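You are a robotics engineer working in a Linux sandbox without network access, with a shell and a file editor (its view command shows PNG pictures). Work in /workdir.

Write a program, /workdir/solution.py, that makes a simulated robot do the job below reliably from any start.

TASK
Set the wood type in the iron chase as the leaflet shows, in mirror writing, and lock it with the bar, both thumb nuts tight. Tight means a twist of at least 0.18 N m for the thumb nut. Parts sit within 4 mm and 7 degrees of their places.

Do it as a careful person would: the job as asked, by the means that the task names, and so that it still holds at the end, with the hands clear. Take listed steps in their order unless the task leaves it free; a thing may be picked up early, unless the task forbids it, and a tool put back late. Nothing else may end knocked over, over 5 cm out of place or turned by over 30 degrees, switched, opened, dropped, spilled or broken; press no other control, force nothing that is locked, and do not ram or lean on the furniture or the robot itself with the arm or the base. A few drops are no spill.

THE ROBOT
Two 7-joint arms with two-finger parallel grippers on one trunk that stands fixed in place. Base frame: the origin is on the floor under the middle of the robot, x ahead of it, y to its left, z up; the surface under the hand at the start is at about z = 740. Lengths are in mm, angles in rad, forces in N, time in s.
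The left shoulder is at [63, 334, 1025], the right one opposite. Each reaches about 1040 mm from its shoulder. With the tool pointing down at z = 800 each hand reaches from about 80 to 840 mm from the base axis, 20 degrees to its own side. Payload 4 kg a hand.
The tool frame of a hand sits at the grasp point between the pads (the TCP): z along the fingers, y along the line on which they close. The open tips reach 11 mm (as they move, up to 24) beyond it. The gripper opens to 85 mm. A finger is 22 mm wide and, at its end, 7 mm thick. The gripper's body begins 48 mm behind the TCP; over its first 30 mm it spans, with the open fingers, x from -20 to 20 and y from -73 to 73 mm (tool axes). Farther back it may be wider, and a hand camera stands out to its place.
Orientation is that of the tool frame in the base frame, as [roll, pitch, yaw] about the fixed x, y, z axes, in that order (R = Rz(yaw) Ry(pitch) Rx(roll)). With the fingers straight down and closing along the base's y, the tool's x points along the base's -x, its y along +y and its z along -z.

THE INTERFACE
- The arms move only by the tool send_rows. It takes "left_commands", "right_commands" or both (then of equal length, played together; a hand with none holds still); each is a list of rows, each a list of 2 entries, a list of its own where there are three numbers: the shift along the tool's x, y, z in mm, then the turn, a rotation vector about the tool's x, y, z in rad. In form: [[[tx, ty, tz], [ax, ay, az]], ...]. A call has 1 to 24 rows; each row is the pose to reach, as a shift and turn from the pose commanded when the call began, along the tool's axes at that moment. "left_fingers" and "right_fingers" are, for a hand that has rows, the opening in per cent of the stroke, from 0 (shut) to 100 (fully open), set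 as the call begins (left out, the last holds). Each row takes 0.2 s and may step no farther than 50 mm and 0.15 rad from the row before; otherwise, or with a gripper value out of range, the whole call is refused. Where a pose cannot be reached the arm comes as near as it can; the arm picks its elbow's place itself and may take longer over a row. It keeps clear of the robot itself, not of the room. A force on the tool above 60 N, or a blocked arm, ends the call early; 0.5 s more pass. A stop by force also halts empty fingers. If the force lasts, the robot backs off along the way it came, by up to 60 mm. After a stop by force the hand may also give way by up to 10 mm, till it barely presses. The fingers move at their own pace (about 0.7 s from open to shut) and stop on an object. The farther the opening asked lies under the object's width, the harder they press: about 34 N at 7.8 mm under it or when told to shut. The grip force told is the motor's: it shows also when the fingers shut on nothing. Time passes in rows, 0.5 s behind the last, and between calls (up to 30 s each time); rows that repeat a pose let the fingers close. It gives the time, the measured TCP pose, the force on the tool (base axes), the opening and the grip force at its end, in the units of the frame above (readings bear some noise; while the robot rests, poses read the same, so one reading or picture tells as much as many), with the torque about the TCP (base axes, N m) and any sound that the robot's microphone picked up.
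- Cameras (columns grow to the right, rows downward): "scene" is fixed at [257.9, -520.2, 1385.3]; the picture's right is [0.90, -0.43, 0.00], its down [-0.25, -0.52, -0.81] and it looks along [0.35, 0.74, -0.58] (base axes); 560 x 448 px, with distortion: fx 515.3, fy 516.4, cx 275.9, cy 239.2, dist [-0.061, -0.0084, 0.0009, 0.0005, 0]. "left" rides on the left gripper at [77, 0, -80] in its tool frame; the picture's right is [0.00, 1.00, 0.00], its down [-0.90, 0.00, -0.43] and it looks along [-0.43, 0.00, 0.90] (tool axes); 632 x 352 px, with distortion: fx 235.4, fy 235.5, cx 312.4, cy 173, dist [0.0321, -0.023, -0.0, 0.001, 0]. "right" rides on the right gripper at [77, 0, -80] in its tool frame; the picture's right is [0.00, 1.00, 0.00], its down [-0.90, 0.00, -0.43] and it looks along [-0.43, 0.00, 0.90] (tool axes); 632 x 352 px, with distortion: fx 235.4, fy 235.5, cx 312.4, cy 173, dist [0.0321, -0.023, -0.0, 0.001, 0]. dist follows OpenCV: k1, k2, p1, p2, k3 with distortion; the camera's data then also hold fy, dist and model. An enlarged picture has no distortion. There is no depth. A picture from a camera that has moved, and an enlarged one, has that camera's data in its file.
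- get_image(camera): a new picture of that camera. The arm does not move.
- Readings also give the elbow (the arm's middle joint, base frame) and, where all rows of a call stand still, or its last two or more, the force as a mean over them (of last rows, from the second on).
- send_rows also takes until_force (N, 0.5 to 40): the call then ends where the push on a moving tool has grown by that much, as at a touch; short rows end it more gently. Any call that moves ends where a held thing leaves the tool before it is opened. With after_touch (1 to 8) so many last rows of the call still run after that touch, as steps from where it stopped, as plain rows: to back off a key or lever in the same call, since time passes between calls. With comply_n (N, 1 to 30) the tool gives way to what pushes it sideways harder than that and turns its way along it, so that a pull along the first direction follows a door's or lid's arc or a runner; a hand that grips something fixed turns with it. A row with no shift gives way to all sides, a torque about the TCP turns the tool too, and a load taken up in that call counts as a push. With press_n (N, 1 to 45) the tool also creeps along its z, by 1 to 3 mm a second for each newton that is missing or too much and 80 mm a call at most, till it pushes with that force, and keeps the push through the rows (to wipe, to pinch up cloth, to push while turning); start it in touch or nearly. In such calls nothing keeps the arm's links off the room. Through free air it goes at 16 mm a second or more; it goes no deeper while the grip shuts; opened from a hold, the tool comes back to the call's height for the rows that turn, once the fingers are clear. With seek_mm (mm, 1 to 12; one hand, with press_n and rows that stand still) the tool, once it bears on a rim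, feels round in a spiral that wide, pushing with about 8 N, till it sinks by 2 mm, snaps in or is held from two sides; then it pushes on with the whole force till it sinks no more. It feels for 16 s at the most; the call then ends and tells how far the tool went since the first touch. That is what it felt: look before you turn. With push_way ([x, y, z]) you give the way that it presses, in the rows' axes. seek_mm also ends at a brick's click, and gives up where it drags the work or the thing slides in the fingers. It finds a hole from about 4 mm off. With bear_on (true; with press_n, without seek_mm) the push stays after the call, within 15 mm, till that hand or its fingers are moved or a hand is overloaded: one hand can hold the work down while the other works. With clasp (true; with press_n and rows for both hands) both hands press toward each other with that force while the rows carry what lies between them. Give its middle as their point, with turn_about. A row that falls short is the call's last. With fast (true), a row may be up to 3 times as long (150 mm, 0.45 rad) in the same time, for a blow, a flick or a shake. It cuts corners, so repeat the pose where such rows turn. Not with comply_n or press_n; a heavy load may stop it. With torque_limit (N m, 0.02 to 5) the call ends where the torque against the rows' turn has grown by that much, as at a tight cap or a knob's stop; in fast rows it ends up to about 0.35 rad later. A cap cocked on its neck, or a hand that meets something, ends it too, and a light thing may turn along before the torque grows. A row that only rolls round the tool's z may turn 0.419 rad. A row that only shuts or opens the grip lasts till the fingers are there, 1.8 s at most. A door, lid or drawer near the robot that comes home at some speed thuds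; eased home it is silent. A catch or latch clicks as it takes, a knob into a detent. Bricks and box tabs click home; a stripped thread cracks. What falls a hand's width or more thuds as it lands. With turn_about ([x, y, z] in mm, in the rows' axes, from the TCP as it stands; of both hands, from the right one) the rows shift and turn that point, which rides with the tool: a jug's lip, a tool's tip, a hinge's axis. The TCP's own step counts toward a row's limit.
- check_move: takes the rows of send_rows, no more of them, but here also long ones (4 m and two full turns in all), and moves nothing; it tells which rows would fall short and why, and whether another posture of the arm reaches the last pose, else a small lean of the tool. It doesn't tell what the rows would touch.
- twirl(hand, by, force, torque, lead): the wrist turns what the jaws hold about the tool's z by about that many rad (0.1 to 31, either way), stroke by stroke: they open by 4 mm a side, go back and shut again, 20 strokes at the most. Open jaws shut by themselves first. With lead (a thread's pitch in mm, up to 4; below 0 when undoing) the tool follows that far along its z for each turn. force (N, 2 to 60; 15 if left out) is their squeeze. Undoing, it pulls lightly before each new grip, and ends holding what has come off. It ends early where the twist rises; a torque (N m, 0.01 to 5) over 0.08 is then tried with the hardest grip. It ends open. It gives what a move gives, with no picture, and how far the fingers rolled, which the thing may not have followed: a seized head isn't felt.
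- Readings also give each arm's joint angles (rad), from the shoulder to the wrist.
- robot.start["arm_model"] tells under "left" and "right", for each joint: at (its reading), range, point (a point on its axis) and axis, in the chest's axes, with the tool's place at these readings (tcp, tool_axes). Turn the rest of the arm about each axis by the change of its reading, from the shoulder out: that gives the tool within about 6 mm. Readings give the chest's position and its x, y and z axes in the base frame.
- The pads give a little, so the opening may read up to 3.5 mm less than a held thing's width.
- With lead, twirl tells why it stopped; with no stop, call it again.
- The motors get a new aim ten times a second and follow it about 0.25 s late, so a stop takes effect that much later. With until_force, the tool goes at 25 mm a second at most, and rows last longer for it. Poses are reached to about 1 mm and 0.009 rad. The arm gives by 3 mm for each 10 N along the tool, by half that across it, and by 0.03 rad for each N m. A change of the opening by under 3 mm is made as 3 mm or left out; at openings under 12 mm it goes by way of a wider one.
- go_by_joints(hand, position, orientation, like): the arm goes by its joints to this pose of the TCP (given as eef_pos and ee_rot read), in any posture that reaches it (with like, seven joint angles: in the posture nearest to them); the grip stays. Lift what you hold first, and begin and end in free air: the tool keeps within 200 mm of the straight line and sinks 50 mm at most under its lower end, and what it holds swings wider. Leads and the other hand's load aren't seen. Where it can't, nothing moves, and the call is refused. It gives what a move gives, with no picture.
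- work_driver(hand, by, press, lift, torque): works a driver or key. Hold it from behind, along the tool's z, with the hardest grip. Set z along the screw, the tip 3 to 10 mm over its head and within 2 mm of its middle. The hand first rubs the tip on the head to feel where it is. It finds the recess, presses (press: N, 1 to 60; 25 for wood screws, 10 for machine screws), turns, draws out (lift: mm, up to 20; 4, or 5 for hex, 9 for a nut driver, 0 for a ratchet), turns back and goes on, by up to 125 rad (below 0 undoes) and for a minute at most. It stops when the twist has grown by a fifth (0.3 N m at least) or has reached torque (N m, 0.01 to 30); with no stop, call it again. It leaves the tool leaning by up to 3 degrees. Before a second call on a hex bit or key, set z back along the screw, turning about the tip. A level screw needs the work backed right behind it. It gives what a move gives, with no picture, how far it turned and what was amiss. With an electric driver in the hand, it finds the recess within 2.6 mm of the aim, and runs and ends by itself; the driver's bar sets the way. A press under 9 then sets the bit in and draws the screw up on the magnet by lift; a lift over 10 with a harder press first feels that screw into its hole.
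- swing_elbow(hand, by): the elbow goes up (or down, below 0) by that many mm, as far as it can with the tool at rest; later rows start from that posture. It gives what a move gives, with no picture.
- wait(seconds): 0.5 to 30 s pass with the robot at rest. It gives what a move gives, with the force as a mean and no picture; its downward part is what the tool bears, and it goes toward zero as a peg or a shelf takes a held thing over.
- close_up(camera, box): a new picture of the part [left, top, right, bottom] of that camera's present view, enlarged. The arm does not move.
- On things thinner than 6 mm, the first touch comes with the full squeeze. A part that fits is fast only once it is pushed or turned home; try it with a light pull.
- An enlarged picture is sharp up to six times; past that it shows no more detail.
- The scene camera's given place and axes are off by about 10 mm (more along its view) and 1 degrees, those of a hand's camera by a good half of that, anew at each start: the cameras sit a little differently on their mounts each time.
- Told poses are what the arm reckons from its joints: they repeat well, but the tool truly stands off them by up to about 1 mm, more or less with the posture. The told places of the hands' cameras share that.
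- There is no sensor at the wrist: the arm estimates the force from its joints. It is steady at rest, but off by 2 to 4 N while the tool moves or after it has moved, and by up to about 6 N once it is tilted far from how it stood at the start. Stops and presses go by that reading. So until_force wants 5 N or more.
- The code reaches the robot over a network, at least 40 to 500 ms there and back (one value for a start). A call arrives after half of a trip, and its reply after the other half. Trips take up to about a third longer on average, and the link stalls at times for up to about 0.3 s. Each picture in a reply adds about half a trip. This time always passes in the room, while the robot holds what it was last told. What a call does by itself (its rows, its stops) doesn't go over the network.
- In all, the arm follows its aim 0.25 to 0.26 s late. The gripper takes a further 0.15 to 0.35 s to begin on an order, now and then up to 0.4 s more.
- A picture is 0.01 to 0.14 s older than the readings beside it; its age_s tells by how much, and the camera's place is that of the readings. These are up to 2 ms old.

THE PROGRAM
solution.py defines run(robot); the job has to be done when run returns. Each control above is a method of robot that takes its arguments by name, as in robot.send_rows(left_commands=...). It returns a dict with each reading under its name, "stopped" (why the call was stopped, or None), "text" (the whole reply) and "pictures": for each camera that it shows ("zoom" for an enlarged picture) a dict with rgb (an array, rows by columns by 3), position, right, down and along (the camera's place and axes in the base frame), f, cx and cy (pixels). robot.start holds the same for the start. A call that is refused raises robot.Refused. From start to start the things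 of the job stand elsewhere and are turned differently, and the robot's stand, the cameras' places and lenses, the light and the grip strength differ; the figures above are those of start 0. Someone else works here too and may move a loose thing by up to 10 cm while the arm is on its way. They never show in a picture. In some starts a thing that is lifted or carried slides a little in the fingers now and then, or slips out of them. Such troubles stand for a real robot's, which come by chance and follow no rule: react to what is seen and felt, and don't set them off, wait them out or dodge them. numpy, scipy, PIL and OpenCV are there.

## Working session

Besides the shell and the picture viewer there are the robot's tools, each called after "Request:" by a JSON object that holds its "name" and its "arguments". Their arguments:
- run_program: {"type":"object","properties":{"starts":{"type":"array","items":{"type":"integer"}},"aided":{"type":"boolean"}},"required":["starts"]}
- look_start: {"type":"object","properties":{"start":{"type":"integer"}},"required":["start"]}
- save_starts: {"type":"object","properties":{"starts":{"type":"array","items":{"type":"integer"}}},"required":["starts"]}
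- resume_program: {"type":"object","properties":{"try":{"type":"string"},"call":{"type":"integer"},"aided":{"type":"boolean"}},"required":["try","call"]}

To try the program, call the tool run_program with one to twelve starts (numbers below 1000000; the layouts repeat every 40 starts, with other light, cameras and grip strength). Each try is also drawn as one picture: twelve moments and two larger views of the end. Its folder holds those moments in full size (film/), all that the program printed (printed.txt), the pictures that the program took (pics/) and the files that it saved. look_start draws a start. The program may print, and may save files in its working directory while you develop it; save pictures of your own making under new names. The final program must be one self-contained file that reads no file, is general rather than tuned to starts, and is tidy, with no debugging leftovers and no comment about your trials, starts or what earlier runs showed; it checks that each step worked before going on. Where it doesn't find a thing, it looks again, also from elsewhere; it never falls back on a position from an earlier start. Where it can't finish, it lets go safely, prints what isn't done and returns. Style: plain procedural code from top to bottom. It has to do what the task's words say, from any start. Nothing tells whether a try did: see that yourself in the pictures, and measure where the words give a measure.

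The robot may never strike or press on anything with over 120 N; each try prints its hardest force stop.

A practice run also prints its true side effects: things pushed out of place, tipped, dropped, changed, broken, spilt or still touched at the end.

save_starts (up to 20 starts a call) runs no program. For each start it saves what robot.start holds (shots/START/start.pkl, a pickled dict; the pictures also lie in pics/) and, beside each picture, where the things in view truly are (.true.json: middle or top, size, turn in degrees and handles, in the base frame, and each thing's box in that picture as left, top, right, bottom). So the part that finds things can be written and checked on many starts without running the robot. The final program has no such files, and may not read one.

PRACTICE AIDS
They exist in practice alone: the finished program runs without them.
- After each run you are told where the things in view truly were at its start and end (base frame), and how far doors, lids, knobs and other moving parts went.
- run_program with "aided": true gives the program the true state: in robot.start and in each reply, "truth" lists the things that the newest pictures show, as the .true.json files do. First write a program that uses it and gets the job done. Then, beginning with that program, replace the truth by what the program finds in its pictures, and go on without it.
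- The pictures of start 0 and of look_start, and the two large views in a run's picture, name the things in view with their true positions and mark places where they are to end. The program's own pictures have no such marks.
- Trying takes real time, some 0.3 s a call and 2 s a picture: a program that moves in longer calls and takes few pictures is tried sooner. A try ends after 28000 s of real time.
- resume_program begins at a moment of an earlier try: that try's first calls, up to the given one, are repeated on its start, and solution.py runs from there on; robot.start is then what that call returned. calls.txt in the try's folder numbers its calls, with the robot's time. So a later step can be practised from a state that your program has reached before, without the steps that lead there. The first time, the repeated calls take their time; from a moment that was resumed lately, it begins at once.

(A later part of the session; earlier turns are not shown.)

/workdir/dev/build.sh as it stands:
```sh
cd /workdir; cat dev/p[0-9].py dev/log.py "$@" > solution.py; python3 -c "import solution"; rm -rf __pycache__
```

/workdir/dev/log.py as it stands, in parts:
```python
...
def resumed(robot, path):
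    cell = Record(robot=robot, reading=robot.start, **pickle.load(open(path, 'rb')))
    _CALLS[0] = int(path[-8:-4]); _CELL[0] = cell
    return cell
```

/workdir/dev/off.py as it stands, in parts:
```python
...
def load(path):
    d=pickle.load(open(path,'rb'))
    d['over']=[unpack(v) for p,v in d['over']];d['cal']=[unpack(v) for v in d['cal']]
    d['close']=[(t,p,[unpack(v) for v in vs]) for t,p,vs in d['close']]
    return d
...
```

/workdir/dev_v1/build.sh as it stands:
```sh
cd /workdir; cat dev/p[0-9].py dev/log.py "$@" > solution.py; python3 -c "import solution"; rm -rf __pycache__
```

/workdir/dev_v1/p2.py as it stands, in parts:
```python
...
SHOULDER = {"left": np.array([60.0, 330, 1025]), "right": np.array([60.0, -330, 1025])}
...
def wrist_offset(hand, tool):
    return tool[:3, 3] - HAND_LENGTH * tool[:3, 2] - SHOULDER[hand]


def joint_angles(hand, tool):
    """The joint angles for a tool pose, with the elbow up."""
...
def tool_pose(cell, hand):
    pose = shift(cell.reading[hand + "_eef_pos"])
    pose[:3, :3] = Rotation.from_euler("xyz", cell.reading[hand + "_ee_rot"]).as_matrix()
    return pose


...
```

Request:
{"name": "run_program", "arguments": {"starts": [8,6,15,4,5,9,12,14]}}

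```text
start 8: the program ran to its end; ended at 1867 s after 928 calls; force stops 0; side effects: pressed on wallx+ with the arm or base; picture: runs/023_start8/film.png
truly, at the start (base frame, mm): iron chase middle [635.0, 60.0, 763.0], turned -90.0 degrees; letter t block middle [632.0, -70.0, 761.0], turned -75.0 degrees; letter h block middle [432.0, -82.0, 752.0], turned -148.0 degrees; letter a block middle [417.0, 288.0, 752.0], turned 154.0 degrees; letter n block middle [675.0, -134.0, 761.0], turned -107.0 degrees; letter k block middle [777.0, 344.0, 752.0], turned -76.0 degrees; red leaf block middle [743.0, 293.0, 757.0], turned -133.0 degrees; letter y block middle [447.0, 57.0, 751.0], turned 114.0 degrees; letter o block middle [731.0, -62.0, 761.0], turned 32.0 degrees; letter u block middle [793.0, 26.0, 752.0], turned 1.0 degrees; green leaf block middle [802.0, -37.0, 753.0], turned -109.0 degrees; locking bar middle [636.0, 288.0, 760.0], turned -38.0 degrees; thumb nut middle [766.0, 203.0, 757.0], turned 178.0 degrees; thumb nut middle [518.0, -105.0, 757.0], turned 176.0 degrees; yellow leaf blotter middle [527.0, -263.0, 763.0], turned -90.0 degrees; press lid middle [625.0, -263.0, 767.0], turned -90.0 degrees
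truly, at the end (base frame, mm): iron chase middle [635.0, 60.0, 763.0], turned -90.0 degrees; letter t block middle [658.0, 2.0, 769.0], turned -90.0 degrees; letter h block middle [659.0, 23.0, 769.0], turned -90.0 degrees; letter a block middle [659.0, 46.0, 769.0], turned -90.0 degrees; letter n block middle [659.0, 70.0, 769.0], turned 90.0 degrees; letter k block middle [659.0, 92.0, 769.0], turned -90.0 degrees; red leaf block middle [610.0, 4.0, 769.0], turned -90.0 degrees; letter y block middle [434.0, 77.0, 751.0], turned -138.0 degrees; letter o block middle [731.0, -62.0, 761.0], turned 32.0 degrees; letter u block middle [793.0, 26.0, 752.0], turned 1.0 degrees; green leaf block middle [802.0, -37.0, 753.0], turned -109.0 degrees; locking bar middle [636.0, 288.0, 760.0], turned -38.0 degrees; thumb nut middle [766.0, 203.0, 757.0], turned 178.0 degrees; thumb nut middle [518.0, -105.0, 757.0], turned 176.0 degrees; yellow leaf blotter middle [527.0, -263.0, 763.0], turned -90.0 degrees; wing nut middle [530.0, -392.0, 758.0], turned 0.0 degrees
Not finished: a part would not go to its place: Y. Not set: Y, O, U, green leaf, bar. Nuts tight: 0 of 2.

start 6: the program ran to its end; ended at 1568 s after 829 calls; force stops 0; side effects: none; picture: runs/023_start6/film.png
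truly, at the start (base frame, mm): iron chase middle [635.0, 60.0, 763.0], turned -90.0 degrees; letter t block middle [725.0, 174.0, 761.0], turned 16.0 degrees; letter h block middle [640.0, -110.0, 761.0], turned -111.0 degrees; letter a block middle [520.0, 140.0, 761.0], turned -107.0 degrees; letter n block middle [750.0, -139.0, 761.0], turned 177.0 degrees; letter k block middle [665.0, 365.0, 752.0], turned -165.0 degrees; red leaf block middle [535.0, 367.0, 752.0], turned 78.0 degrees; letter y block middle [503.0, -135.0, 761.0], turned 58.0 degrees; letter o block middle [418.0, 27.0, 752.0], turned -151.0 degrees; letter u block middle [555.0, 296.0, 756.0], turned -158.0 degrees; green leaf block middle [486.0, -31.0, 761.0], turned 110.0 degrees; locking bar middle [800.0, 179.0, 752.0], turned 179.0 degrees; thumb nut middle [466.0, 102.0, 749.0], turned -174.0 degrees; thumb nut middle [451.0, 151.0, 748.0], turned 4.0 degrees; yellow leaf blotter middle [527.0, -263.0, 763.0], turned -90.0 degrees; blue project board middle [625.0, 60.0, 744.0], turned -90.0 degrees
truly, at the end (base frame, mm): iron chase middle [635.0, 59.0, 763.0], turned -90.0 degrees; letter t block middle [660.0, 1.0, 769.0], turned -90.0 degrees; letter h block middle [660.0, 22.0, 769.0], turned -90.0 degrees; letter a block middle [659.0, 45.0, 769.0], turned -90.0 degrees; letter n block middle [659.0, 69.0, 769.0], turned 90.0 degrees; letter k block middle [660.0, 91.0, 769.0], turned -90.0 degrees; red leaf block middle [611.0, 3.0, 769.0], turned -90.0 degrees; letter y block middle [611.0, 26.0, 769.0], turned -90.0 degrees; letter o block middle [611.0, 47.0, 769.0], turned 90.0 degrees; letter u block middle [611.0, 68.0, 769.0], turned -90.0 degrees; green leaf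 block middle [611.0, 90.0, 769.0], turned -90.0 degrees; locking bar middle [636.0, 115.0, 772.0], turned -90.0 degrees; thumb nut middle [567.0, 115.0, 780.0], turned -176.0 degrees; thumb nut middle [703.0, 115.0, 780.0], turned -84.0 degrees; wing nut middle [530.0, -392.0, 758.0], turned 0.0 degrees; yellow leaf blotter middle [527.0, -263.0, 763.0], turned -90.0 degrees
The type is set and locked, both thumb nuts tight.

start 15: the program ran to its end; ended at 1245 s after 687 calls; force stops 0; side effects: none; picture: runs/023_start15/film.png
truly, at the start (base frame, mm): iron chase middle [702.0, 73.0, 763.0], turned 89.0 degrees; letter t block middle [573.0, 32.0, 761.0], turned -96.0 degrees; letter h block middle [697.0, -108.0, 761.0], turned 74.0 degrees; letter a block middle [522.0, 318.0, 752.0], turned 77.0 degrees; letter n block middle [404.0, -32.0, 752.0], turned -127.0 degrees; letter k block middle [653.0, -38.0, 761.0], turned -4.0 degrees; red leaf block middle [745.0, 370.0, 752.0], turned -62.0 degrees; letter y block middle [482.0, -43.0, 761.0], turned -136.0 degrees; letter o block middle [519.0, 12.0, 761.0], turned -177.0 degrees; letter u block middle [584.0, 322.0, 752.0], turned 46.0 degrees; green leaf block middle [555.0, 259.0, 761.0], turned 50.0 degrees; locking bar middle [398.0, 94.0, 754.0], turned -29.0 degrees; thumb nut middle [662.0, 238.0, 757.0], turned -73.0 degrees; thumb nut middle [494.0, 120.0, 757.0], turned 94.0 degrees; yellow leaf blotter middle [527.0, -263.0, 763.0], turned -90.0 degrees; blue project board middle [625.0, 60.0, 744.0], turned -90.0 degrees
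truly, at the end (base frame, mm): iron chase middle [701.0, 73.0, 763.0], turned 89.0 degrees; letter t block middle [678.0, 132.0, 769.0], turned 89.0 degrees; letter h block middle [678.0, 111.0, 769.0], turned 89.0 degrees; letter a block middle [678.0, 88.0, 769.0], turned 89.0 degrees; letter n block middle [677.0, 64.0, 769.0], turned 89.0 degrees; letter k block middle [677.0, 42.0, 769.0], turned 89.0 degrees; red leaf block middle [726.0, 129.0, 769.0], turned 89.0 degrees; letter y block middle [725.0, 106.0, 769.0], turned 89.0 degrees; letter o block middle [725.0, 85.0, 769.0], turned -91.0 degrees; letter u block middle [725.0, 64.0, 769.0], turned 89.0 degrees; green leaf block middle [724.0, 42.0, 769.0], turned 89.0 degrees; locking bar middle [699.0, 17.0, 772.0], turned 89.0 degrees; thumb nut middle [632.0, 19.0, 780.0], turned 141.0 degrees; thumb nut middle [768.0, 16.0, 780.0], turned -10.0 degrees; wing nut middle [530.0, -392.0, 758.0], turned 0.0 degrees; yellow leaf blotter middle [527.0, -263.0, 763.0], turned -90.0 degrees
The type is set and locked, both thumb nuts tight.

start 4: the program ran to its end; ended at 1295 s after 649 calls; force stops 0; side effects: none; picture: runs/023_start4/film.png
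truly, at the start (base frame, mm): iron chase middle [689.0, 94.0, 763.0], turned 176.0 degrees; letter t block middle [521.0, 337.0, 752.0], turned -72.0 degrees; letter h block middle [405.0, 76.0, 752.0], turned 140.0 degrees; letter a block middle [696.0, 339.0, 752.0], turned -94.0 degrees; letter n block middle [555.0, 37.0, 761.0], turned -39.0 degrees; letter k block middle [790.0, -112.0, 752.0], turned 98.0 degrees; red leaf block middle [745.0, 238.0, 761.0], turned 178.0 degrees; letter y block middle [659.0, -90.0, 761.0], turned 46.0 degrees; letter o block middle [476.0, -78.0, 761.0], turned -112.0 degrees; letter u block middle [645.0, 318.0, 752.0], turned -3.0 degrees; green leaf block middle [413.0, 154.0, 752.0], turned 3.0 degrees; locking bar middle [483.0, -119.0, 760.0], turned 91.0 degrees; thumb nut middle [511.0, 217.0, 757.0], turned -85.0 degrees; thumb nut middle [370.0, 137.0, 748.0], turned 17.0 degrees; yellow leaf blotter middle [527.0, -263.0, 763.0], turned -90.0 degrees; blue project board middle [625.0, 60.0, 744.0], turned -90.0 degrees
truly, at the end (base frame, mm): iron chase middle [689.0, 95.0, 763.0], turned 175.0 degrees; letter t block middle [629.0, 75.0, 769.0], turned 175.0 degrees; letter h block middle [650.0, 74.0, 769.0], turned 175.0 degrees; letter a block middle [673.0, 72.0, 769.0], turned 175.0 degrees; letter n block middle [696.0, 70.0, 769.0], turned -5.0 degrees; letter k block middle [718.0, 68.0, 769.0], turned 175.0 degrees; red leaf block middle [634.0, 122.0, 769.0], turned 175.0 degrees; letter y block middle [657.0, 121.0, 769.0], turned 175.0 degrees; letter o block middle [678.0, 120.0, 769.0], turned 175.0 degrees; letter u block middle [699.0, 118.0, 769.0], turned 175.0 degrees; green leaf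 block middle [721.0, 116.0, 769.0], turned 175.0 degrees; locking bar middle [744.0, 90.0, 772.0], turned 175.0 degrees; thumb nut middle [739.0, 22.0, 780.0], turned -164.0 degrees; thumb nut middle [749.0, 158.0, 780.0], turned -5.0 degrees; wing nut middle [530.0, -392.0, 758.0], turned 0.0 degrees; yellow leaf blotter middle [527.0, -263.0, 763.0], turned -90.0 degrees
The type is set and locked, both thumb nuts tight.

start 5: the program ran to its end; ended at 1321 s after 723 calls; force stops 0; side effects: none; picture: runs/023_start5/film.png
truly, at the start (base frame, mm): iron chase middle [635.0, 60.0, 763.0], turned -90.0 degrees; letter t block middle [373.0, 41.0, 752.0], turned -137.0 degrees; letter h block middle [615.0, -119.0, 761.0], turned 72.0 degrees; letter a block middle [757.0, 236.0, 761.0], turned -35.0 degrees; letter n block middle [548.0, -63.0, 761.0], turned 135.0 degrees; letter k block middle [572.0, 349.0, 752.0], turned -96.0 degrees; red leaf block middle [773.0, 120.0, 761.0], turned -4.0 degrees; letter y block middle [505.0, -120.0, 761.0], turned 165.0 degrees; letter o block middle [676.0, -112.0, 761.0], turned 179.0 degrees; letter u block middle [584.0, 313.0, 753.0], turned -178.0 degrees; green leaf block middle [790.0, -80.0, 752.0], turned -94.0 degrees; locking bar middle [497.0, 33.0, 763.0], turned 178.0 degrees; thumb nut middle [409.0, 141.0, 748.0], turned -138.0 degrees; thumb nut middle [434.0, 248.0, 748.0], turned -20.0 degrees; yellow leaf blotter middle [527.0, -263.0, 763.0], turned -90.0 degrees; blue project board middle [625.0, 60.0, 744.0], turned -90.0 degrees
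truly, at the end (base frame, mm): iron chase middle [633.0, 59.0, 763.0], turned -90.0 degrees; letter t block middle [657.0, 1.0, 769.0], turned -90.0 degrees; letter h block middle [658.0, 22.0, 769.0], turned 90.0 degrees; letter a block middle [658.0, 45.0, 769.0], turned -90.0 degrees; letter n block middle [657.0, 69.0, 769.0], turned 90.0 degrees; letter k block middle [657.0, 91.0, 769.0], turned -90.0 degrees; red leaf block middle [609.0, 3.0, 769.0], turned -90.0 degrees; letter y block middle [609.0, 25.0, 769.0], turned -90.0 degrees; letter o block middle [609.0, 47.0, 769.0], turned 90.0 degrees; letter u block middle [609.0, 67.0, 769.0], turned -90.0 degrees; green leaf block middle [609.0, 90.0, 769.0], turned -90.0 degrees; locking bar middle [633.0, 114.0, 772.0], turned 90.0 degrees; thumb nut middle [701.0, 115.0, 780.0], turned -89.0 degrees; thumb nut middle [565.0, 114.0, 780.0], turned 18.0 degrees; wing nut middle [530.0, -392.0, 758.0], turned 0.0 degrees; yellow leaf blotter middle [527.0, -263.0, 763.0], turned -90.0 degrees
The type is set and locked, both thumb nuts tight.

start 9: the program ran to its end; ended at 2236 s after 1171 calls; force stops 0; side effects: pressed on wallx+ with the arm or base; picture: runs/023_start9/film.png
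truly, at the start (base frame, mm): iron chase middle [635.0, 60.0, 763.0], turned -90.0 degrees; letter t block middle [623.0, 221.0, 761.0], turned -41.0 degrees; letter h block middle [437.0, -141.0, 752.0], turned -110.0 degrees; letter a block middle [789.0, 241.0, 756.0], turned 87.0 degrees; letter n block middle [751.0, -51.0, 761.0], turned -63.0 degrees; letter k block middle [759.0, 39.0, 761.0], turned 128.0 degrees; red leaf block middle [747.0, 112.0, 761.0], turned 84.0 degrees; letter y block middle [589.0, -137.0, 761.0], turned 129.0 degrees; letter o block middle [649.0, -72.0, 761.0], turned 33.0 degrees; letter u block middle [574.0, 351.0, 752.0], turned 152.0 degrees; green leaf block middle [803.0, 153.0, 752.0], turned 35.0 degrees; locking bar middle [455.0, -32.0, 760.0], turned -54.0 degrees; thumb nut middle [635.0, 346.0, 748.0], turned 131.0 degrees; thumb nut middle [422.0, 156.0, 748.0], turned 35.0 degrees; steel washer middle [530.0, -501.0, 760.0], turned -90.0 degrees; steel washer middle [530.0, -449.0, 760.0], turned -90.0 degrees
truly, at the end (base frame, mm): iron chase middle [635.0, 60.0, 763.0], turned -90.0 degrees; letter t block middle [659.0, 2.0, 769.0], turned -90.0 degrees; letter h block middle [659.0, 23.0, 769.0], turned -90.0 degrees; letter a block middle [659.0, 46.0, 769.0], turned -90.0 degrees; letter n block middle [659.0, 69.0, 769.0], turned -90.0 degrees; letter k block middle [659.0, 93.0, 769.0], turned -90.0 degrees; red leaf block middle [611.0, 4.0, 769.0], turned -90.0 degrees; letter y block middle [611.0, 27.0, 769.0], turned -90.0 degrees; letter o block middle [611.0, 48.0, 769.0], turned -90.0 degrees; letter u block middle [611.0, 68.0, 769.0], turned -90.0 degrees; green leaf block middle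 [394.0, 39.0, 752.0], turned 44.0 degrees; locking bar middle [455.0, -31.0, 760.0], turned -53.0 degrees; thumb nut middle [635.0, 346.0, 748.0], turned 131.0 degrees; thumb nut middle [422.0, 156.0, 748.0], turned 35.0 degrees; yellow leaf blotter middle [527.0, -263.0, 763.0], turned -90.0 degrees; wing nut middle [530.0, -392.0, 758.0], turned 0.0 degrees
Not finished: a part would not go to its place: green leaf. Not set: green leaf, bar. Nuts tight: 0 of 2.

start 12: the program ran to its end; ended at 1254 s after 681 calls; force stops 0; side effects: none; picture: runs/023_start12/film.png
truly, at the start (base frame, mm): iron chase middle [609.0, 78.0, 763.0], turned 90.0 degrees; letter t block middle [803.0, 125.0, 750.0], turned -107.0 degrees; letter h block middle [691.0, -132.0, 761.0], turned -115.0 degrees; letter a block middle [524.0, 268.0, 761.0], turned 47.0 degrees; letter n block middle [752.0, 83.0, 761.0], turned -81.0 degrees; letter k block middle [391.0, 204.0, 752.0], turned -166.0 degrees; red leaf block middle [476.0, 264.0, 761.0], turned -154.0 degrees; letter y block middle [495.0, -123.0, 761.0], turned -136.0 degrees; letter o block middle [749.0, 218.0, 761.0], turned 114.0 degrees; letter u block middle [597.0, 333.0, 752.0], turned 106.0 degrees; green leaf block middle [454.0, 100.0, 752.0], turned 55.0 degrees; locking bar middle [390.0, 78.0, 754.0], turned -167.0 degrees; thumb nut middle [755.0, 29.0, 757.0], turned -42.0 degrees; thumb nut middle [494.0, 179.0, 757.0], turned 170.0 degrees; blue project board middle [625.0, 60.0, 744.0], turned -90.0 degrees; yellow leaf blotter middle [527.0, -263.0, 763.0], turned -90.0 degrees
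truly, at the end (base frame, mm): iron chase middle [608.0, 78.0, 763.0], turned 90.0 degrees; letter t block middle [584.0, 136.0, 769.0], turned 90.0 degrees; letter h block middle [584.0, 115.0, 769.0], turned 90.0 degrees; letter a block middle [584.0, 92.0, 769.0], turned 90.0 degrees; letter n block middle [584.0, 69.0, 769.0], turned -90.0 degrees; letter k block middle [584.0, 46.0, 769.0], turned 90.0 degrees; red leaf block middle [632.0, 134.0, 769.0], turned 90.0 degrees; letter y block middle [632.0, 112.0, 769.0], turned 90.0 degrees; letter o block middle [632.0, 90.0, 769.0], turned -90.0 degrees; letter u block middle [632.0, 70.0, 769.0], turned 90.0 degrees; green leaf block middle [632.0, 47.0, 769.0], turned 90.0 degrees; locking bar middle [608.0, 23.0, 772.0], turned 90.0 degrees; thumb nut middle [676.0, 22.0, 780.0], turned -133.0 degrees; thumb nut middle [540.0, 23.0, 780.0], turned 128.0 degrees; wing nut middle [530.0, -392.0, 758.0], turned 0.0 degrees; yellow leaf blotter middle [527.0, -263.0, 763.0], turned -90.0 degrees
The type is set and locked, both thumb nuts tight.

start 14: the program ran to its end; ended at 1431 s after 685 calls; force stops 0; side effects: none; picture: runs/023_start14/film.png
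truly, at the start (base frame, mm): iron chase middle [635.0, 160.0, 763.0], turned -90.0 degrees; letter t block middle [369.0, 291.0, 752.0], turned -13.0 degrees; letter h block middle [442.0, 329.0, 752.0], turned -11.0 degrees; letter a block middle [413.0, 134.0, 752.0], turned 139.0 degrees; letter n block middle [463.0, 9.0, 757.0], turned -50.0 degrees; letter k block middle [748.0, 150.0, 761.0], turned -149.0 degrees; red leaf block middle [688.0, 438.0, 752.0], turned -122.0 degrees; letter y block middle [414.0, 53.0, 752.0], turned -92.0 degrees; letter o block middle [639.0, 30.0, 761.0], turned 13.0 degrees; letter u block middle [624.0, 393.0, 756.0], turned 21.0 degrees; green leaf block middle [491.0, -37.0, 761.0], turned -161.0 degrees; locking bar middle [507.0, 160.0, 763.0], turned 0.0 degrees; thumb nut middle [753.0, 228.0, 757.0], turned 15.0 degrees; thumb nut middle [617.0, 336.0, 757.0], turned 8.0 degrees; yellow leaf blotter middle [527.0, -163.0, 763.0], turned -90.0 degrees; press lid middle [625.0, -163.0, 767.0], turned -90.0 degrees
truly, at the end (base frame, mm): iron chase middle [635.0, 161.0, 763.0], turned -90.0 degrees; letter t block middle [660.0, 103.0, 769.0], turned -90.0 degrees; letter h block middle [660.0, 124.0, 769.0], turned -90.0 degrees; letter a block middle [660.0, 147.0, 769.0], turned -90.0 degrees; letter n block middle [660.0, 170.0, 769.0], turned 90.0 degrees; letter k block middle [659.0, 193.0, 769.0], turned -91.0 degrees; red leaf block middle [611.0, 105.0, 769.0], turned -90.0 degrees; letter y block middle [611.0, 127.0, 769.0], turned -90.0 degrees; letter o block middle [611.0, 149.0, 769.0], turned 90.0 degrees; letter u block middle [611.0, 169.0, 769.0], turned -90.0 degrees; green leaf block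 middle [611.0, 191.0, 769.0], turned -90.0 degrees; locking bar middle [636.0, 217.0, 772.0], turned -90.0 degrees; thumb nut middle [567.0, 216.0, 780.0], turned 55.0 degrees; thumb nut middle [703.0, 216.0, 780.0], turned -85.0 degrees; steel washer middle [530.0, -349.0, 760.0], turned -90.0 degrees; steel washer middle [530.0, -401.0, 760.0], turned -90.0 degrees
The type is set and locked, both thumb nuts tight.
```

```bash
cd /workdir; awk '/set_part Y/{p=1} p' runs/023_start8/log.txt | cut -c1-190 | head -34; echo; awk '/set_part green/{p=1} p' runs/023_start9/log.txt | cut -c1-190 | head -40; grep -h EVENT runs/023_start*/log.txt | cut -d' ' -f2- | cut -c1-120 | sed 's/row [0-9]*/row/' | sort | uniq -c
```

```text
440 == set_part Y call 272  
440 plan Y Y [447.08  57.13 751.12] ('left', False, 14.1, 26.0, 0)  
451 pick Y left [-0.44  0.02 -0.06] m0.53 #24
466 grip Y [-0.49  0.    1.43] [-0.03  4.06  0.05] m0.87 #25
482 note ('Y', array([439.7,  74.8, 751.2]), 89, 0.66) True  
482 plan Y Y [439.7   74.77 751.17] ('left', True, 10.3, 26.0, 50)  
496 pick Y left [ 0.27 -0.08 -0.05] m0.87 #26
509 EVENT send_rows stopped in row 18 (left hand): the arm was blocked (upper arm on something outside); the commanded pose is now the measured one []  
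510 EVENT send_rows stopped in row 2 (left hand): the arm was blocked (upper arm on something outside); the commanded pose is now the measured one []  
510 grip Y [ 0.45  0.09 -0.02] [ 0.06 -0.57 -0.02] m0.98 #27
510 chase [-0.24 -1.08  0.  ] 0.11 m0.90 #28
512 EVENT send_rows stopped in row 7 (left hand): the arm was blocked (upper arm on something outside); the commanded pose is now the measured one []  
516 lower [-10.05 -28.8   68.98] [0.7, -2.0, 0.2] stopped in row 16 (left hand): the arm was blocked (upper arm on something outside); the commanded pose is now the measured one  
520 EVENT send_rows stopped in row 8 (left hand): the arm was blocked (upper arm on something outside); the commanded pose is now the measured one []  
524 lower [-12.95 -32.4   63.98] [0.8, -1.1, -1.5] stopped in row 18 (left hand): the arm was blocked (upper arm on something outside); the commanded pose is now the measured one  
528 EVENT send_rows stopped in row 8 (left hand): the arm was blocked (upper arm on something outside); the commanded pose is now the measured one []  
532 lower [-14.15 -35.3   56.58] [-0.3, 0.0, -2.9] stopped in row 20 (left hand): the arm was blocked (upper arm on something outside); the commanded pose is now the measured one  
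536 EVENT send_rows stopped in row 8 (left hand): the arm was blocked (upper arm on something outside); the commanded pose is now the measured one []  
540 lower [-15.85 -38.9   54.98] [1.3, -1.8, -0.6] stopped in row 19 (left hand): the arm was blocked (upper arm on something outside); the commanded pose is now the measured one  
544 EVENT send_rows stopped in row 8 (left hand): the arm was blocked (upper arm on something outside); the commanded pose is now the measured one []  
548 lower [-16.15 -36.8   46.18] [-0.3, -0.5, -1.9] stopped in row 18 (left hand): the arm was blocked (upper arm on something outside); the commanded pose is now the measured one  
559 grip Y [-0.96 -0.05  1.03] [-0.   -0.72  0.01] m0.90 #29
576 note ('Y', array([438.9,  73.9, 751.3]), 89, 0.68) True  
576 plan Y Y [438.86  73.88 751.31] ('left', True, 10.3, 26.0, 50)  
592 pick Y left [-0.14 -0.1  -0.2 ] m0.88 #30
605 EVENT send_rows stopped in row 18 (left hand): the arm was blocked (upper arm on something outside); the commanded pose is now the measured one []  
606 EVENT send_rows stopped in row 2 (left hand): the arm was blocked (upper arm on something outside); the commanded pose is now the measured one []  
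606 grip Y [ 0.33  0.07 -0.11] [-0.02 -0.31  0.07] m0.97 #31
606 chase [ 0.5 -0.1  0. ] 0.09 m0.77 #32
608 EVENT send_rows stopped in row 5 (left hand): the arm was blocked (upper arm on something outside); the commanded pose is now the measured one []  
611 lower [-10.72 -25.71  72.16] [0.2, -2.1, -1.7] stopped in row 12 (left hand): the arm was blocked (upper arm on something outside); the commanded pose is now the measured one  
615 EVENT send_rows stopped in row 7 (left hand): the arm was blocked (upper arm on something outside); the commanded pose is now the measured one []  
619 lower [-14.12 -32.31  68.26] [0.3, 0.3, -1.6] stopped in row 19 (left hand): the arm was blocked (upper arm on something outside); the commanded pose is now the measured one  
622 EVENT send_rows stopped in row 7 (left hand): the arm was blocked (upper arm on something outside); the commanded pose is now the measured one []  

700 == set_part green leaf call 441  
700 plan green leaf green leaf [393.12  43.47 751.87] ('left', True, 10.0, 26.0, 50)  
714 pick green leaf left [ 0.58 -0.19  0.25] m0.72 #42
728 EVENT send_rows stopped in row 3 (left hand): the arm was blocked (upper arm on something outside); the commanded pose is now the measured one []  
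730 EVENT send_rows stopped in row 3 (left hand): the arm was blocked (upper arm on something outside); the commanded pose is now the measured one []  
730 grip green leaf [ 1.06  0.15 -1.19] [-0.11 -1.13  0.17] m0.76 #43
730 chase [-0.47  0.24  0.  ] -0.02 m0.18 #44
737 grip green leaf [-0.44 -0.06  0.43] [-0.07 -0.5   0.03] m0.77 #45
751 note ('green leaf', array([392.6,  42.7, 751.9]), 89, 0.61) True  
751 == learn_bench  call 468  
774 spot_chase 0.75 [634.  60. 767.]  
794 calibrated left [632.77  59.29 767.  ] 89.91 6 m0.62 
794 plan green leaf green leaf [392.62  42.72 751.9 ] ('left', True, 10.0, 26.0, 50)  
809 pick green leaf left [ 1.45 -0.41  0.13] m0.71 #46
824 EVENT send_rows stopped in row 4 (left hand): the arm was blocked (upper arm on something outside); the commanded pose is now the measured one []  
826 EVENT send_rows stopped in row 3 (left hand): the arm was blocked (upper arm on something outside); the commanded pose is now the measured one []  
826 grip green leaf [ 3.42  0.71 -0.45] [0.1  3.06 0.17] m0.70 #47
826 chase [ 0.12 -0.07  0.  ] -0.08 m0.44 #48
834 lower [ -1.83 -12.39  49.03] [1.6, -2.9, -0.2] stopped in row 2 (left hand): the arm was blocked (upper arm on something outside); the commanded pose is now the measured one  
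837 EVENT send_rows stopped in row 5 (left hand): the arm was blocked (upper arm on something outside); the commanded pose is now the measured one []  
842 lower [ -4.23 -17.88  39.93] [0.6, -2.6, -2.1] stopped in row 19 (left hand): the arm was blocked (upper arm on something outside); the commanded pose is now the measured one  
845 EVENT send_rows stopped in row 7 (left hand): the arm was blocked (upper arm on something outside); the commanded pose is now the measured one []  
849 lower [ -5.03 -19.79  32.63] [0.7, -0.8, -3.0] stopped in row 17 (left hand): the arm was blocked (upper arm on something outside); the commanded pose is now the measured one  
853 EVENT send_rows stopped in row 8 (left hand): the arm was blocked (upper arm on something outside); the commanded pose is now the measured one []  
857 lower [ -2.83 -19.18  30.03] [1.1, -2.9, 0.5] stopped in row 18 (left hand): the arm was blocked (upper arm on something outside); the commanded pose is now the measured one  
860 EVENT send_rows stopped in row 6 (left hand): the arm was blocked (upper arm on something outside); the commanded pose is now the measured one []  
864 lower [ -4.63 -21.39  25.33] [-0.6, -0.1, -3.2] stopped in row 17 (left hand): the arm was blocked (upper arm on something outside); the commanded pose is now the measured one  
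876 grip green leaf [-0.59  0.1   0.73] [-0.02  0.08  0.05] m0.81 #49
892 identify 544 [394.07  42.31 750.  ] ('green leaf', 0.4774616660432245)  
892 note ('green leaf', array([393.5,  43.6, 751.8]), 88, 0.48) True  
892 plan green leaf green leaf [393.52  43.56 751.82] ('left', True, 9.9, 26.0, 50)  
905 pick green leaf left [ 1.38 -0.37  0.06] m0.71 #50
920 EVENT send_rows stopped in row 4 (left hand): the arm was blocked (upper arm on something outside); the commanded pose is now the measured one []  
921 EVENT send_rows stopped in row 1 (left hand): the arm was blocked (upper arm on something outside); the commanded pose is now the measured one []  
921 grip green leaf [ 1.71  0.44 -0.49] [0.04 1.67 0.12] m0.59 #51
921 chase [0.01 0.41 0.  ] -0.08 m0.17 #52
929 grip green leaf [-0.1   0.34  0.75] [0.02 1.07 0.09] m0.75 #53
944 note ('green leaf', array([392.7,  43.3, 751.8]), 88, 0.58) True  
944 == learn_bench  call 570  
970 spot_chase 0.75 [634.  60. 767.]  
      1 EVENT send_rows stopped in row (left hand): the arm was blocked (forearm on something outside); the commanded pose is 
     17 EVENT send_rows stopped in row (left hand): the arm was blocked (upper arm on something outside); the commanded pose 
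    188 EVENT send_rows stopped in row (left hand): the arm was blocked (upper arm on something outside); the commanded pose i
      3 EVENT send_rows stopped in row (left hand): the arm was blocked; the commanded pose is now the measured one []  
      3 EVENT send_rows stopped in row (left hand): the held thing left the tool; the commanded pose is now the measured one [
```

```bash
cd /workdir; grep -l EVENT runs/023_start*/log.txt; grep -B3 -A3 "EVENT" runs/023_start{6,15,4,5,12,14}/log.txt | cut -c6-170 | head -30; awk '$2>=496 && $2<=513' runs/023_start8/calls.txt | tr '\n' ';'; cat > dev/x_el.py <<'EOF'

def run(robot):
    cell = resumed(robot, '/workdir/runs/023_start8/cell0272.pkl')
    hand = 'left'
    cell.aim[hand] = tool_pose(cell, hand)
    r = cell.reading
    print('tcp', r['left_eef_pos'], 'z', cell.aim[hand][:3, 2], 'x', cell.aim[hand][:3, 0], 'j', r['left_joint angles'], 'model', joint_angles(hand, cell.aim[hand]), 'elbow', r['left_elbow'], 'wrist', wrist_offset(hand, cell.aim[hand]) + SHOULDER[hand])
    robot.get_image(camera='scene')
EOF
sh dev/build.sh dev/x_el.py
```

```text
runs/023_start14/log.txt
runs/023_start15/log.txt
runs/023_start5/log.txt
runs/023_start6/log.txt
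runs/023_start8/log.txt
runs/023_start9/log.txt
023_start6/log.txt-761 inspect_bar 0.43  
023_start6/log.txt-761 note ('bar', array([405.6, 265.4, 752.4]), 91, 0.43) True  
023_start6/log.txt-761 plan bar bar [405.57 265.44 752.43] ('left', True, 12.1, 42.0, 40)  
023_start6/log.txt:775 EVENT send_rows stopped in row 9 (left hand): the arm was blocked (forearm on something outside); the commanded pose is now the measured one [
023_start6/log.txt-775 pick bar left [ 0.13 -0.64 -0.05] m0.27 #58
023_start6/log.txt-803 surveying 477  
023_start6/log.txt-820 inspect_bar 0.33  

023_start6/log.txt-909 inspect_bar 0.45  
023_start6/log.txt-909 note ('bar', array([407. , 265.7, 752.5]), 91, 0.45) True  
023_start6/log.txt-909 plan bar bar [406.95 265.7  752.51] ('left', True, 12.2, 42.0, 40)  
023_start6/log.txt:921 EVENT send_rows stopped in row 2 (left hand): the arm was blocked (upper arm on something outside); the commanded pose is now the measured one
023_start6/log.txt-921 pick bar left [ 0.27 -0.46  0.04] m0.30 #63
023_start6/log.txt-950 surveying 551  
023_start6/log.txt-967 inspect_bar 0.45  

023_start15/log.txt-486 sits O [1.62 0.51 1.59] [-0.05 -1.19  0.33] m0.67 #31
023_start15/log.txt-486 == set_part U call 312  
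023_start15/log.txt-486 plan U U [584.11 322.15 751.35] ('left', True, 4.4, 26.0, 10)  
023_start15/log.txt:495 EVENT send_rows stopped in row 11 (left hand): the arm was blocked (upper arm on something outside); the commanded pose is now the measured o
023_start15/log.txt-495 pick U left [0.74 0.63 0.  ] m0.67 #32
023_start15/log.txt-525 surveying 336  
023_start15/log.txt-537 inspect_bar 0.48  

023_start5/log.txt-601 == set_part green leaf call 373  
023_start5/log.txt-601 plan green leaf green leaf [789.45 -82.34 751.29] ('left', False, 8.6, 23.5, 30)  
023_start5/log.txt-615 pick green leaf left [0.26 0.33 0.2 ] m0.84 #40
023_start5/log.txt:626 EVENT send_rows stopped in row 8 (left hand): the held thing left the tool; the commanded pose is now the measured one []  
023_start5/log.txt-637 identify 392 [395.  15. 750.] None  
023_start5/log.txt-663 surveying 411  
298 496.1 s close_up;299 497.4 s send_rows;300 499.9 s send_rows;301 501.4 s send_rows;302 503.1 s send_rows;303 504.6 s send_rows;304 509.1 s send_rows;305 510.2 s send_rows;306 510.4 s close_up;307 512.5 s send_rows;
```

View /workdir/runs/023_start9/film.png

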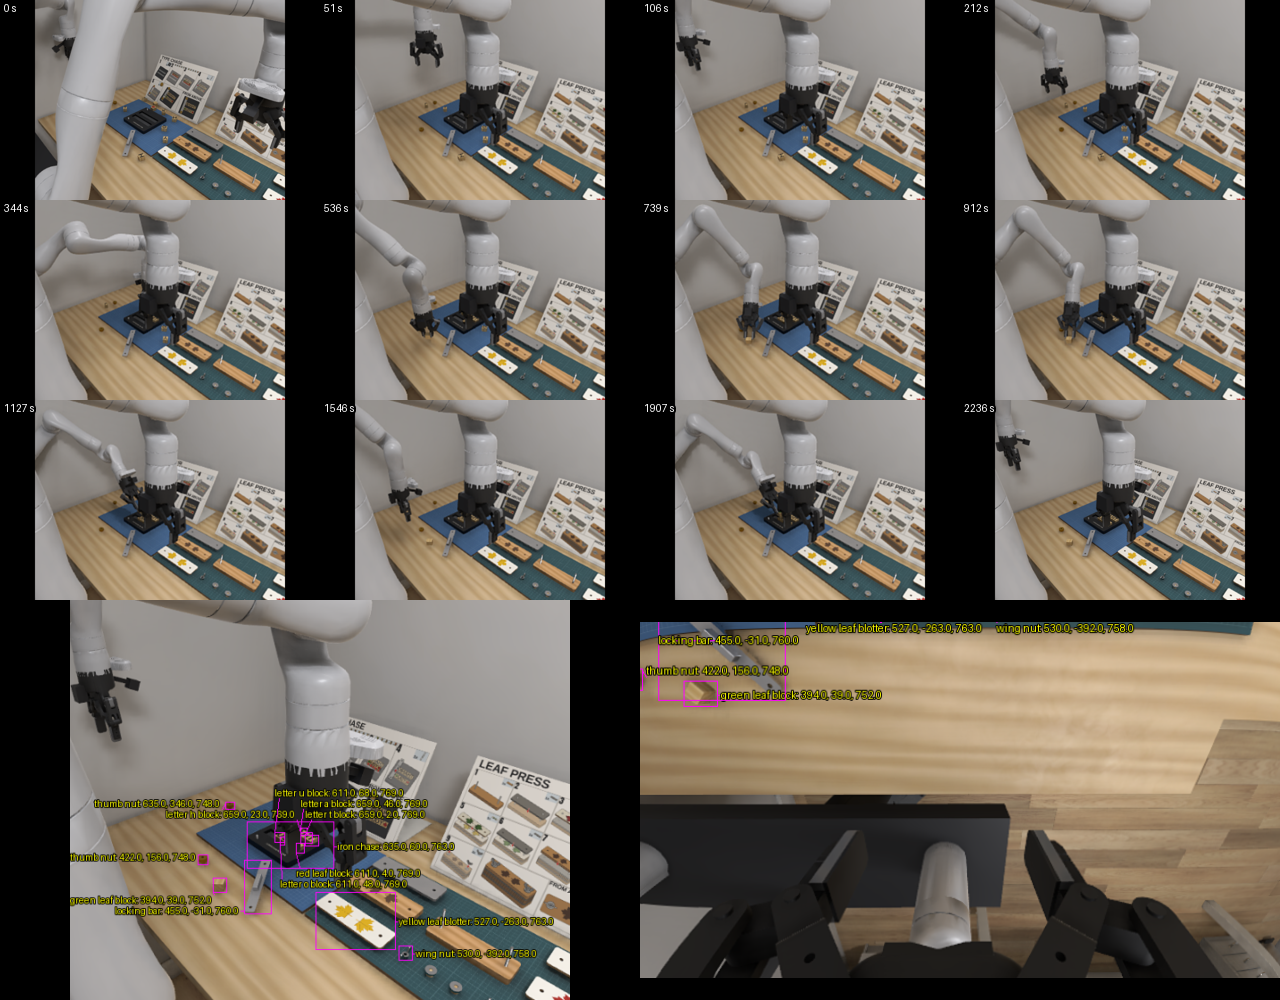

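```bash
cd /workdir; awk '$2>=484 && $2<=497' runs/023_start15/calls.txt | tr '\n' ';'; echo; awk '$2>=760 && $2<=776 || $2>=908 && $2<=922' runs/023_start6/calls.txt | tr '\n' ';'; cat > dev/x_el.py <<'EOF'

def run(robot):
    r = robot.start
    cell = Record(reading=r)
    hand = 'left'
    T = tool_pose(cell, hand)
    print('tcp', r['left_eef_pos'], 'z', T[:3, 2], 'x', T[:3, 0], 'j', r['left_joint angles'], 'model', joint_angles(hand, T), 'elbow', r['left_elbow'], 'wrist', wrist_offset(hand, T) + SHOULDER[hand])
EOF
sh dev/build.sh dev/x_el.py; python3 - <<'EOF'
import pickle
st=pickle.load(open('/workdir/shots/8/start.pkl','rb'))
import pprint;pprint.pprint(st['arm_model']['left'],width=200,compact=True)
EOF
```

```text
310 484.5 s send_rows;311 485.7 s send_rows;312 485.8 s close_up;313 491.1 s send_rows;314 494.6 s send_rows;315 494.7 s close_up;
452 760.7 s send_rows;453 760.9 s close_up;454 769.0 s send_rows;455 770.1 s send_rows;456 771.7 s go_by_joints;457 774.9 s send_rows;458 775.1 s close_up;528 909.4 s send_rows;529 909.6 s close_up;530 918.7 s send_rows;531 920.8 s send_rows;532 921.0 s close_up;{'at': [0.24522, 0.29514, 0.61139, 1.54654, -0.17157, 1.35438, -2.75919],
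 'axis': [[0.0, 0.0, -1.0], [0.2428, 0.9701, 0.0], [0.2822, -0.0706, 0.9568], [-0.334, 0.9277, 0.167], [0.9059, 0.3649, -0.215], [-0.3736, 0.9276, 0.0002], [-0.0003, 0.0001, -1.0]],
 'point': [[60.0, 330.0, -128.4], [61.3, 335.2, 0.0], [122.2, 326.5, 201.3], [183.7, 305.8, 401.5], [374.7, 375.9, 355.6], [470.7, 414.4, 332.9], [470.7, 414.2, 165.4]],
 'range': [[-3.05433, 3.05433], [-2.19911, 2.19911], [-3.05433, 3.05433], [0.03491, 2.53073], [-3.05433, 3.05433], [-2.04204, 2.04204], [-3.05433, 3.05433]],
 'slides': [False, False, False, False, False, False, False],
 'tcp': [470.7, 414.3, 23.4],
 'tool_axes': [[-1.0, -0.0003, 0.0003], [-0.0003, 1.0, 0.0001], [-0.0003, 0.0001, -1.0]]}
```

Request:
{"name": "resume_program", "arguments": {"try": "023_start8", "call": 304}}

```text
start 8: the program ran to its end; ended at 509 s after 0 calls; force stops 0; side effects: chase y is still touched; picture: runs/024_start8/film.png
truly, at the start (base frame, mm): iron chase middle [635.0, 60.0, 763.0], turned -90.0 degrees; letter t block middle [632.0, -70.0, 761.0], turned -75.0 degrees; letter h block middle [432.0, -82.0, 752.0], turned -148.0 degrees; letter a block middle [417.0, 288.0, 752.0], turned 154.0 degrees; letter n block middle [675.0, -134.0, 761.0], turned -107.0 degrees; letter k block middle [777.0, 344.0, 752.0], turned -76.0 degrees; red leaf block middle [743.0, 293.0, 757.0], turned -133.0 degrees; letter y block middle [447.0, 57.0, 751.0], turned 114.0 degrees; letter o block middle [731.0, -62.0, 761.0], turned 32.0 degrees; letter u block middle [793.0, 26.0, 752.0], turned 1.0 degrees; green leaf block middle [802.0, -37.0, 753.0], turned -109.0 degrees; locking bar middle [636.0, 288.0, 760.0], turned -38.0 degrees; thumb nut middle [766.0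, 203.0, 757.0], turned 178.0 degrees; thumb nut middle [518.0, -105.0, 757.0], turned 176.0 degrees; yellow leaf blotter middle [527.0, -263.0, 763.0], turned -90.0 degrees; press lid middle [625.0, -263.0, 767.0], turned -90.0 degrees
truly, at the end (base frame, mm): iron chase middle [635.0, 60.0, 763.0], turned -90.0 degrees; letter t block middle [658.0, 2.0, 769.0], turned -90.0 degrees; letter h block middle [659.0, 23.0, 769.0], turned -90.0 degrees; letter a block middle [659.0, 46.0, 769.0], turned -90.0 degrees; letter n block middle [659.0, 70.0, 769.0], turned 90.0 degrees; letter k block middle [659.0, 92.0, 769.0], turned -90.0 degrees; red leaf block middle [610.0, 4.0, 769.0], turned -90.0 degrees; letter y block middle [601.0, 21.0, 832.0], turned -92.0 degrees; letter o block middle [731.0, -62.0, 761.0], turned 32.0 degrees; letter u block middle [793.0, 26.0, 752.0], turned 1.0 degrees; green leaf block middle [802.0, -37.0, 753.0], turned -109.0 degrees; locking bar middle [636.0, 288.0, 760.0], turned -38.0 degrees; thumb nut middle [766.0, 203.0, 757.0], turned 178.0 degrees; thumb nut middle [518.0, -105.0, 757.0], turned 176.0 degrees; blue project board middle [625.0, 60.0, 744.0], turned -90.0 degrees; type leaflet middle [914.0, 60.0, 873.0], turned -90.0 degrees
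tcp [599.0, 30.8, 860.3] z [ 0.02 -0.73 -0.69] x [-0.09 -0.69  0.72] j [-0.34, 1.093, -0.925, 1.487, -0.021, 0.628, 1.527] model [ 0.14  0.86  0.    1.51 -1.07  0.96  2.25] elbow [406.9, 460.8, 1222.8] wrist [ 593.89  255.26 1073.33]
```

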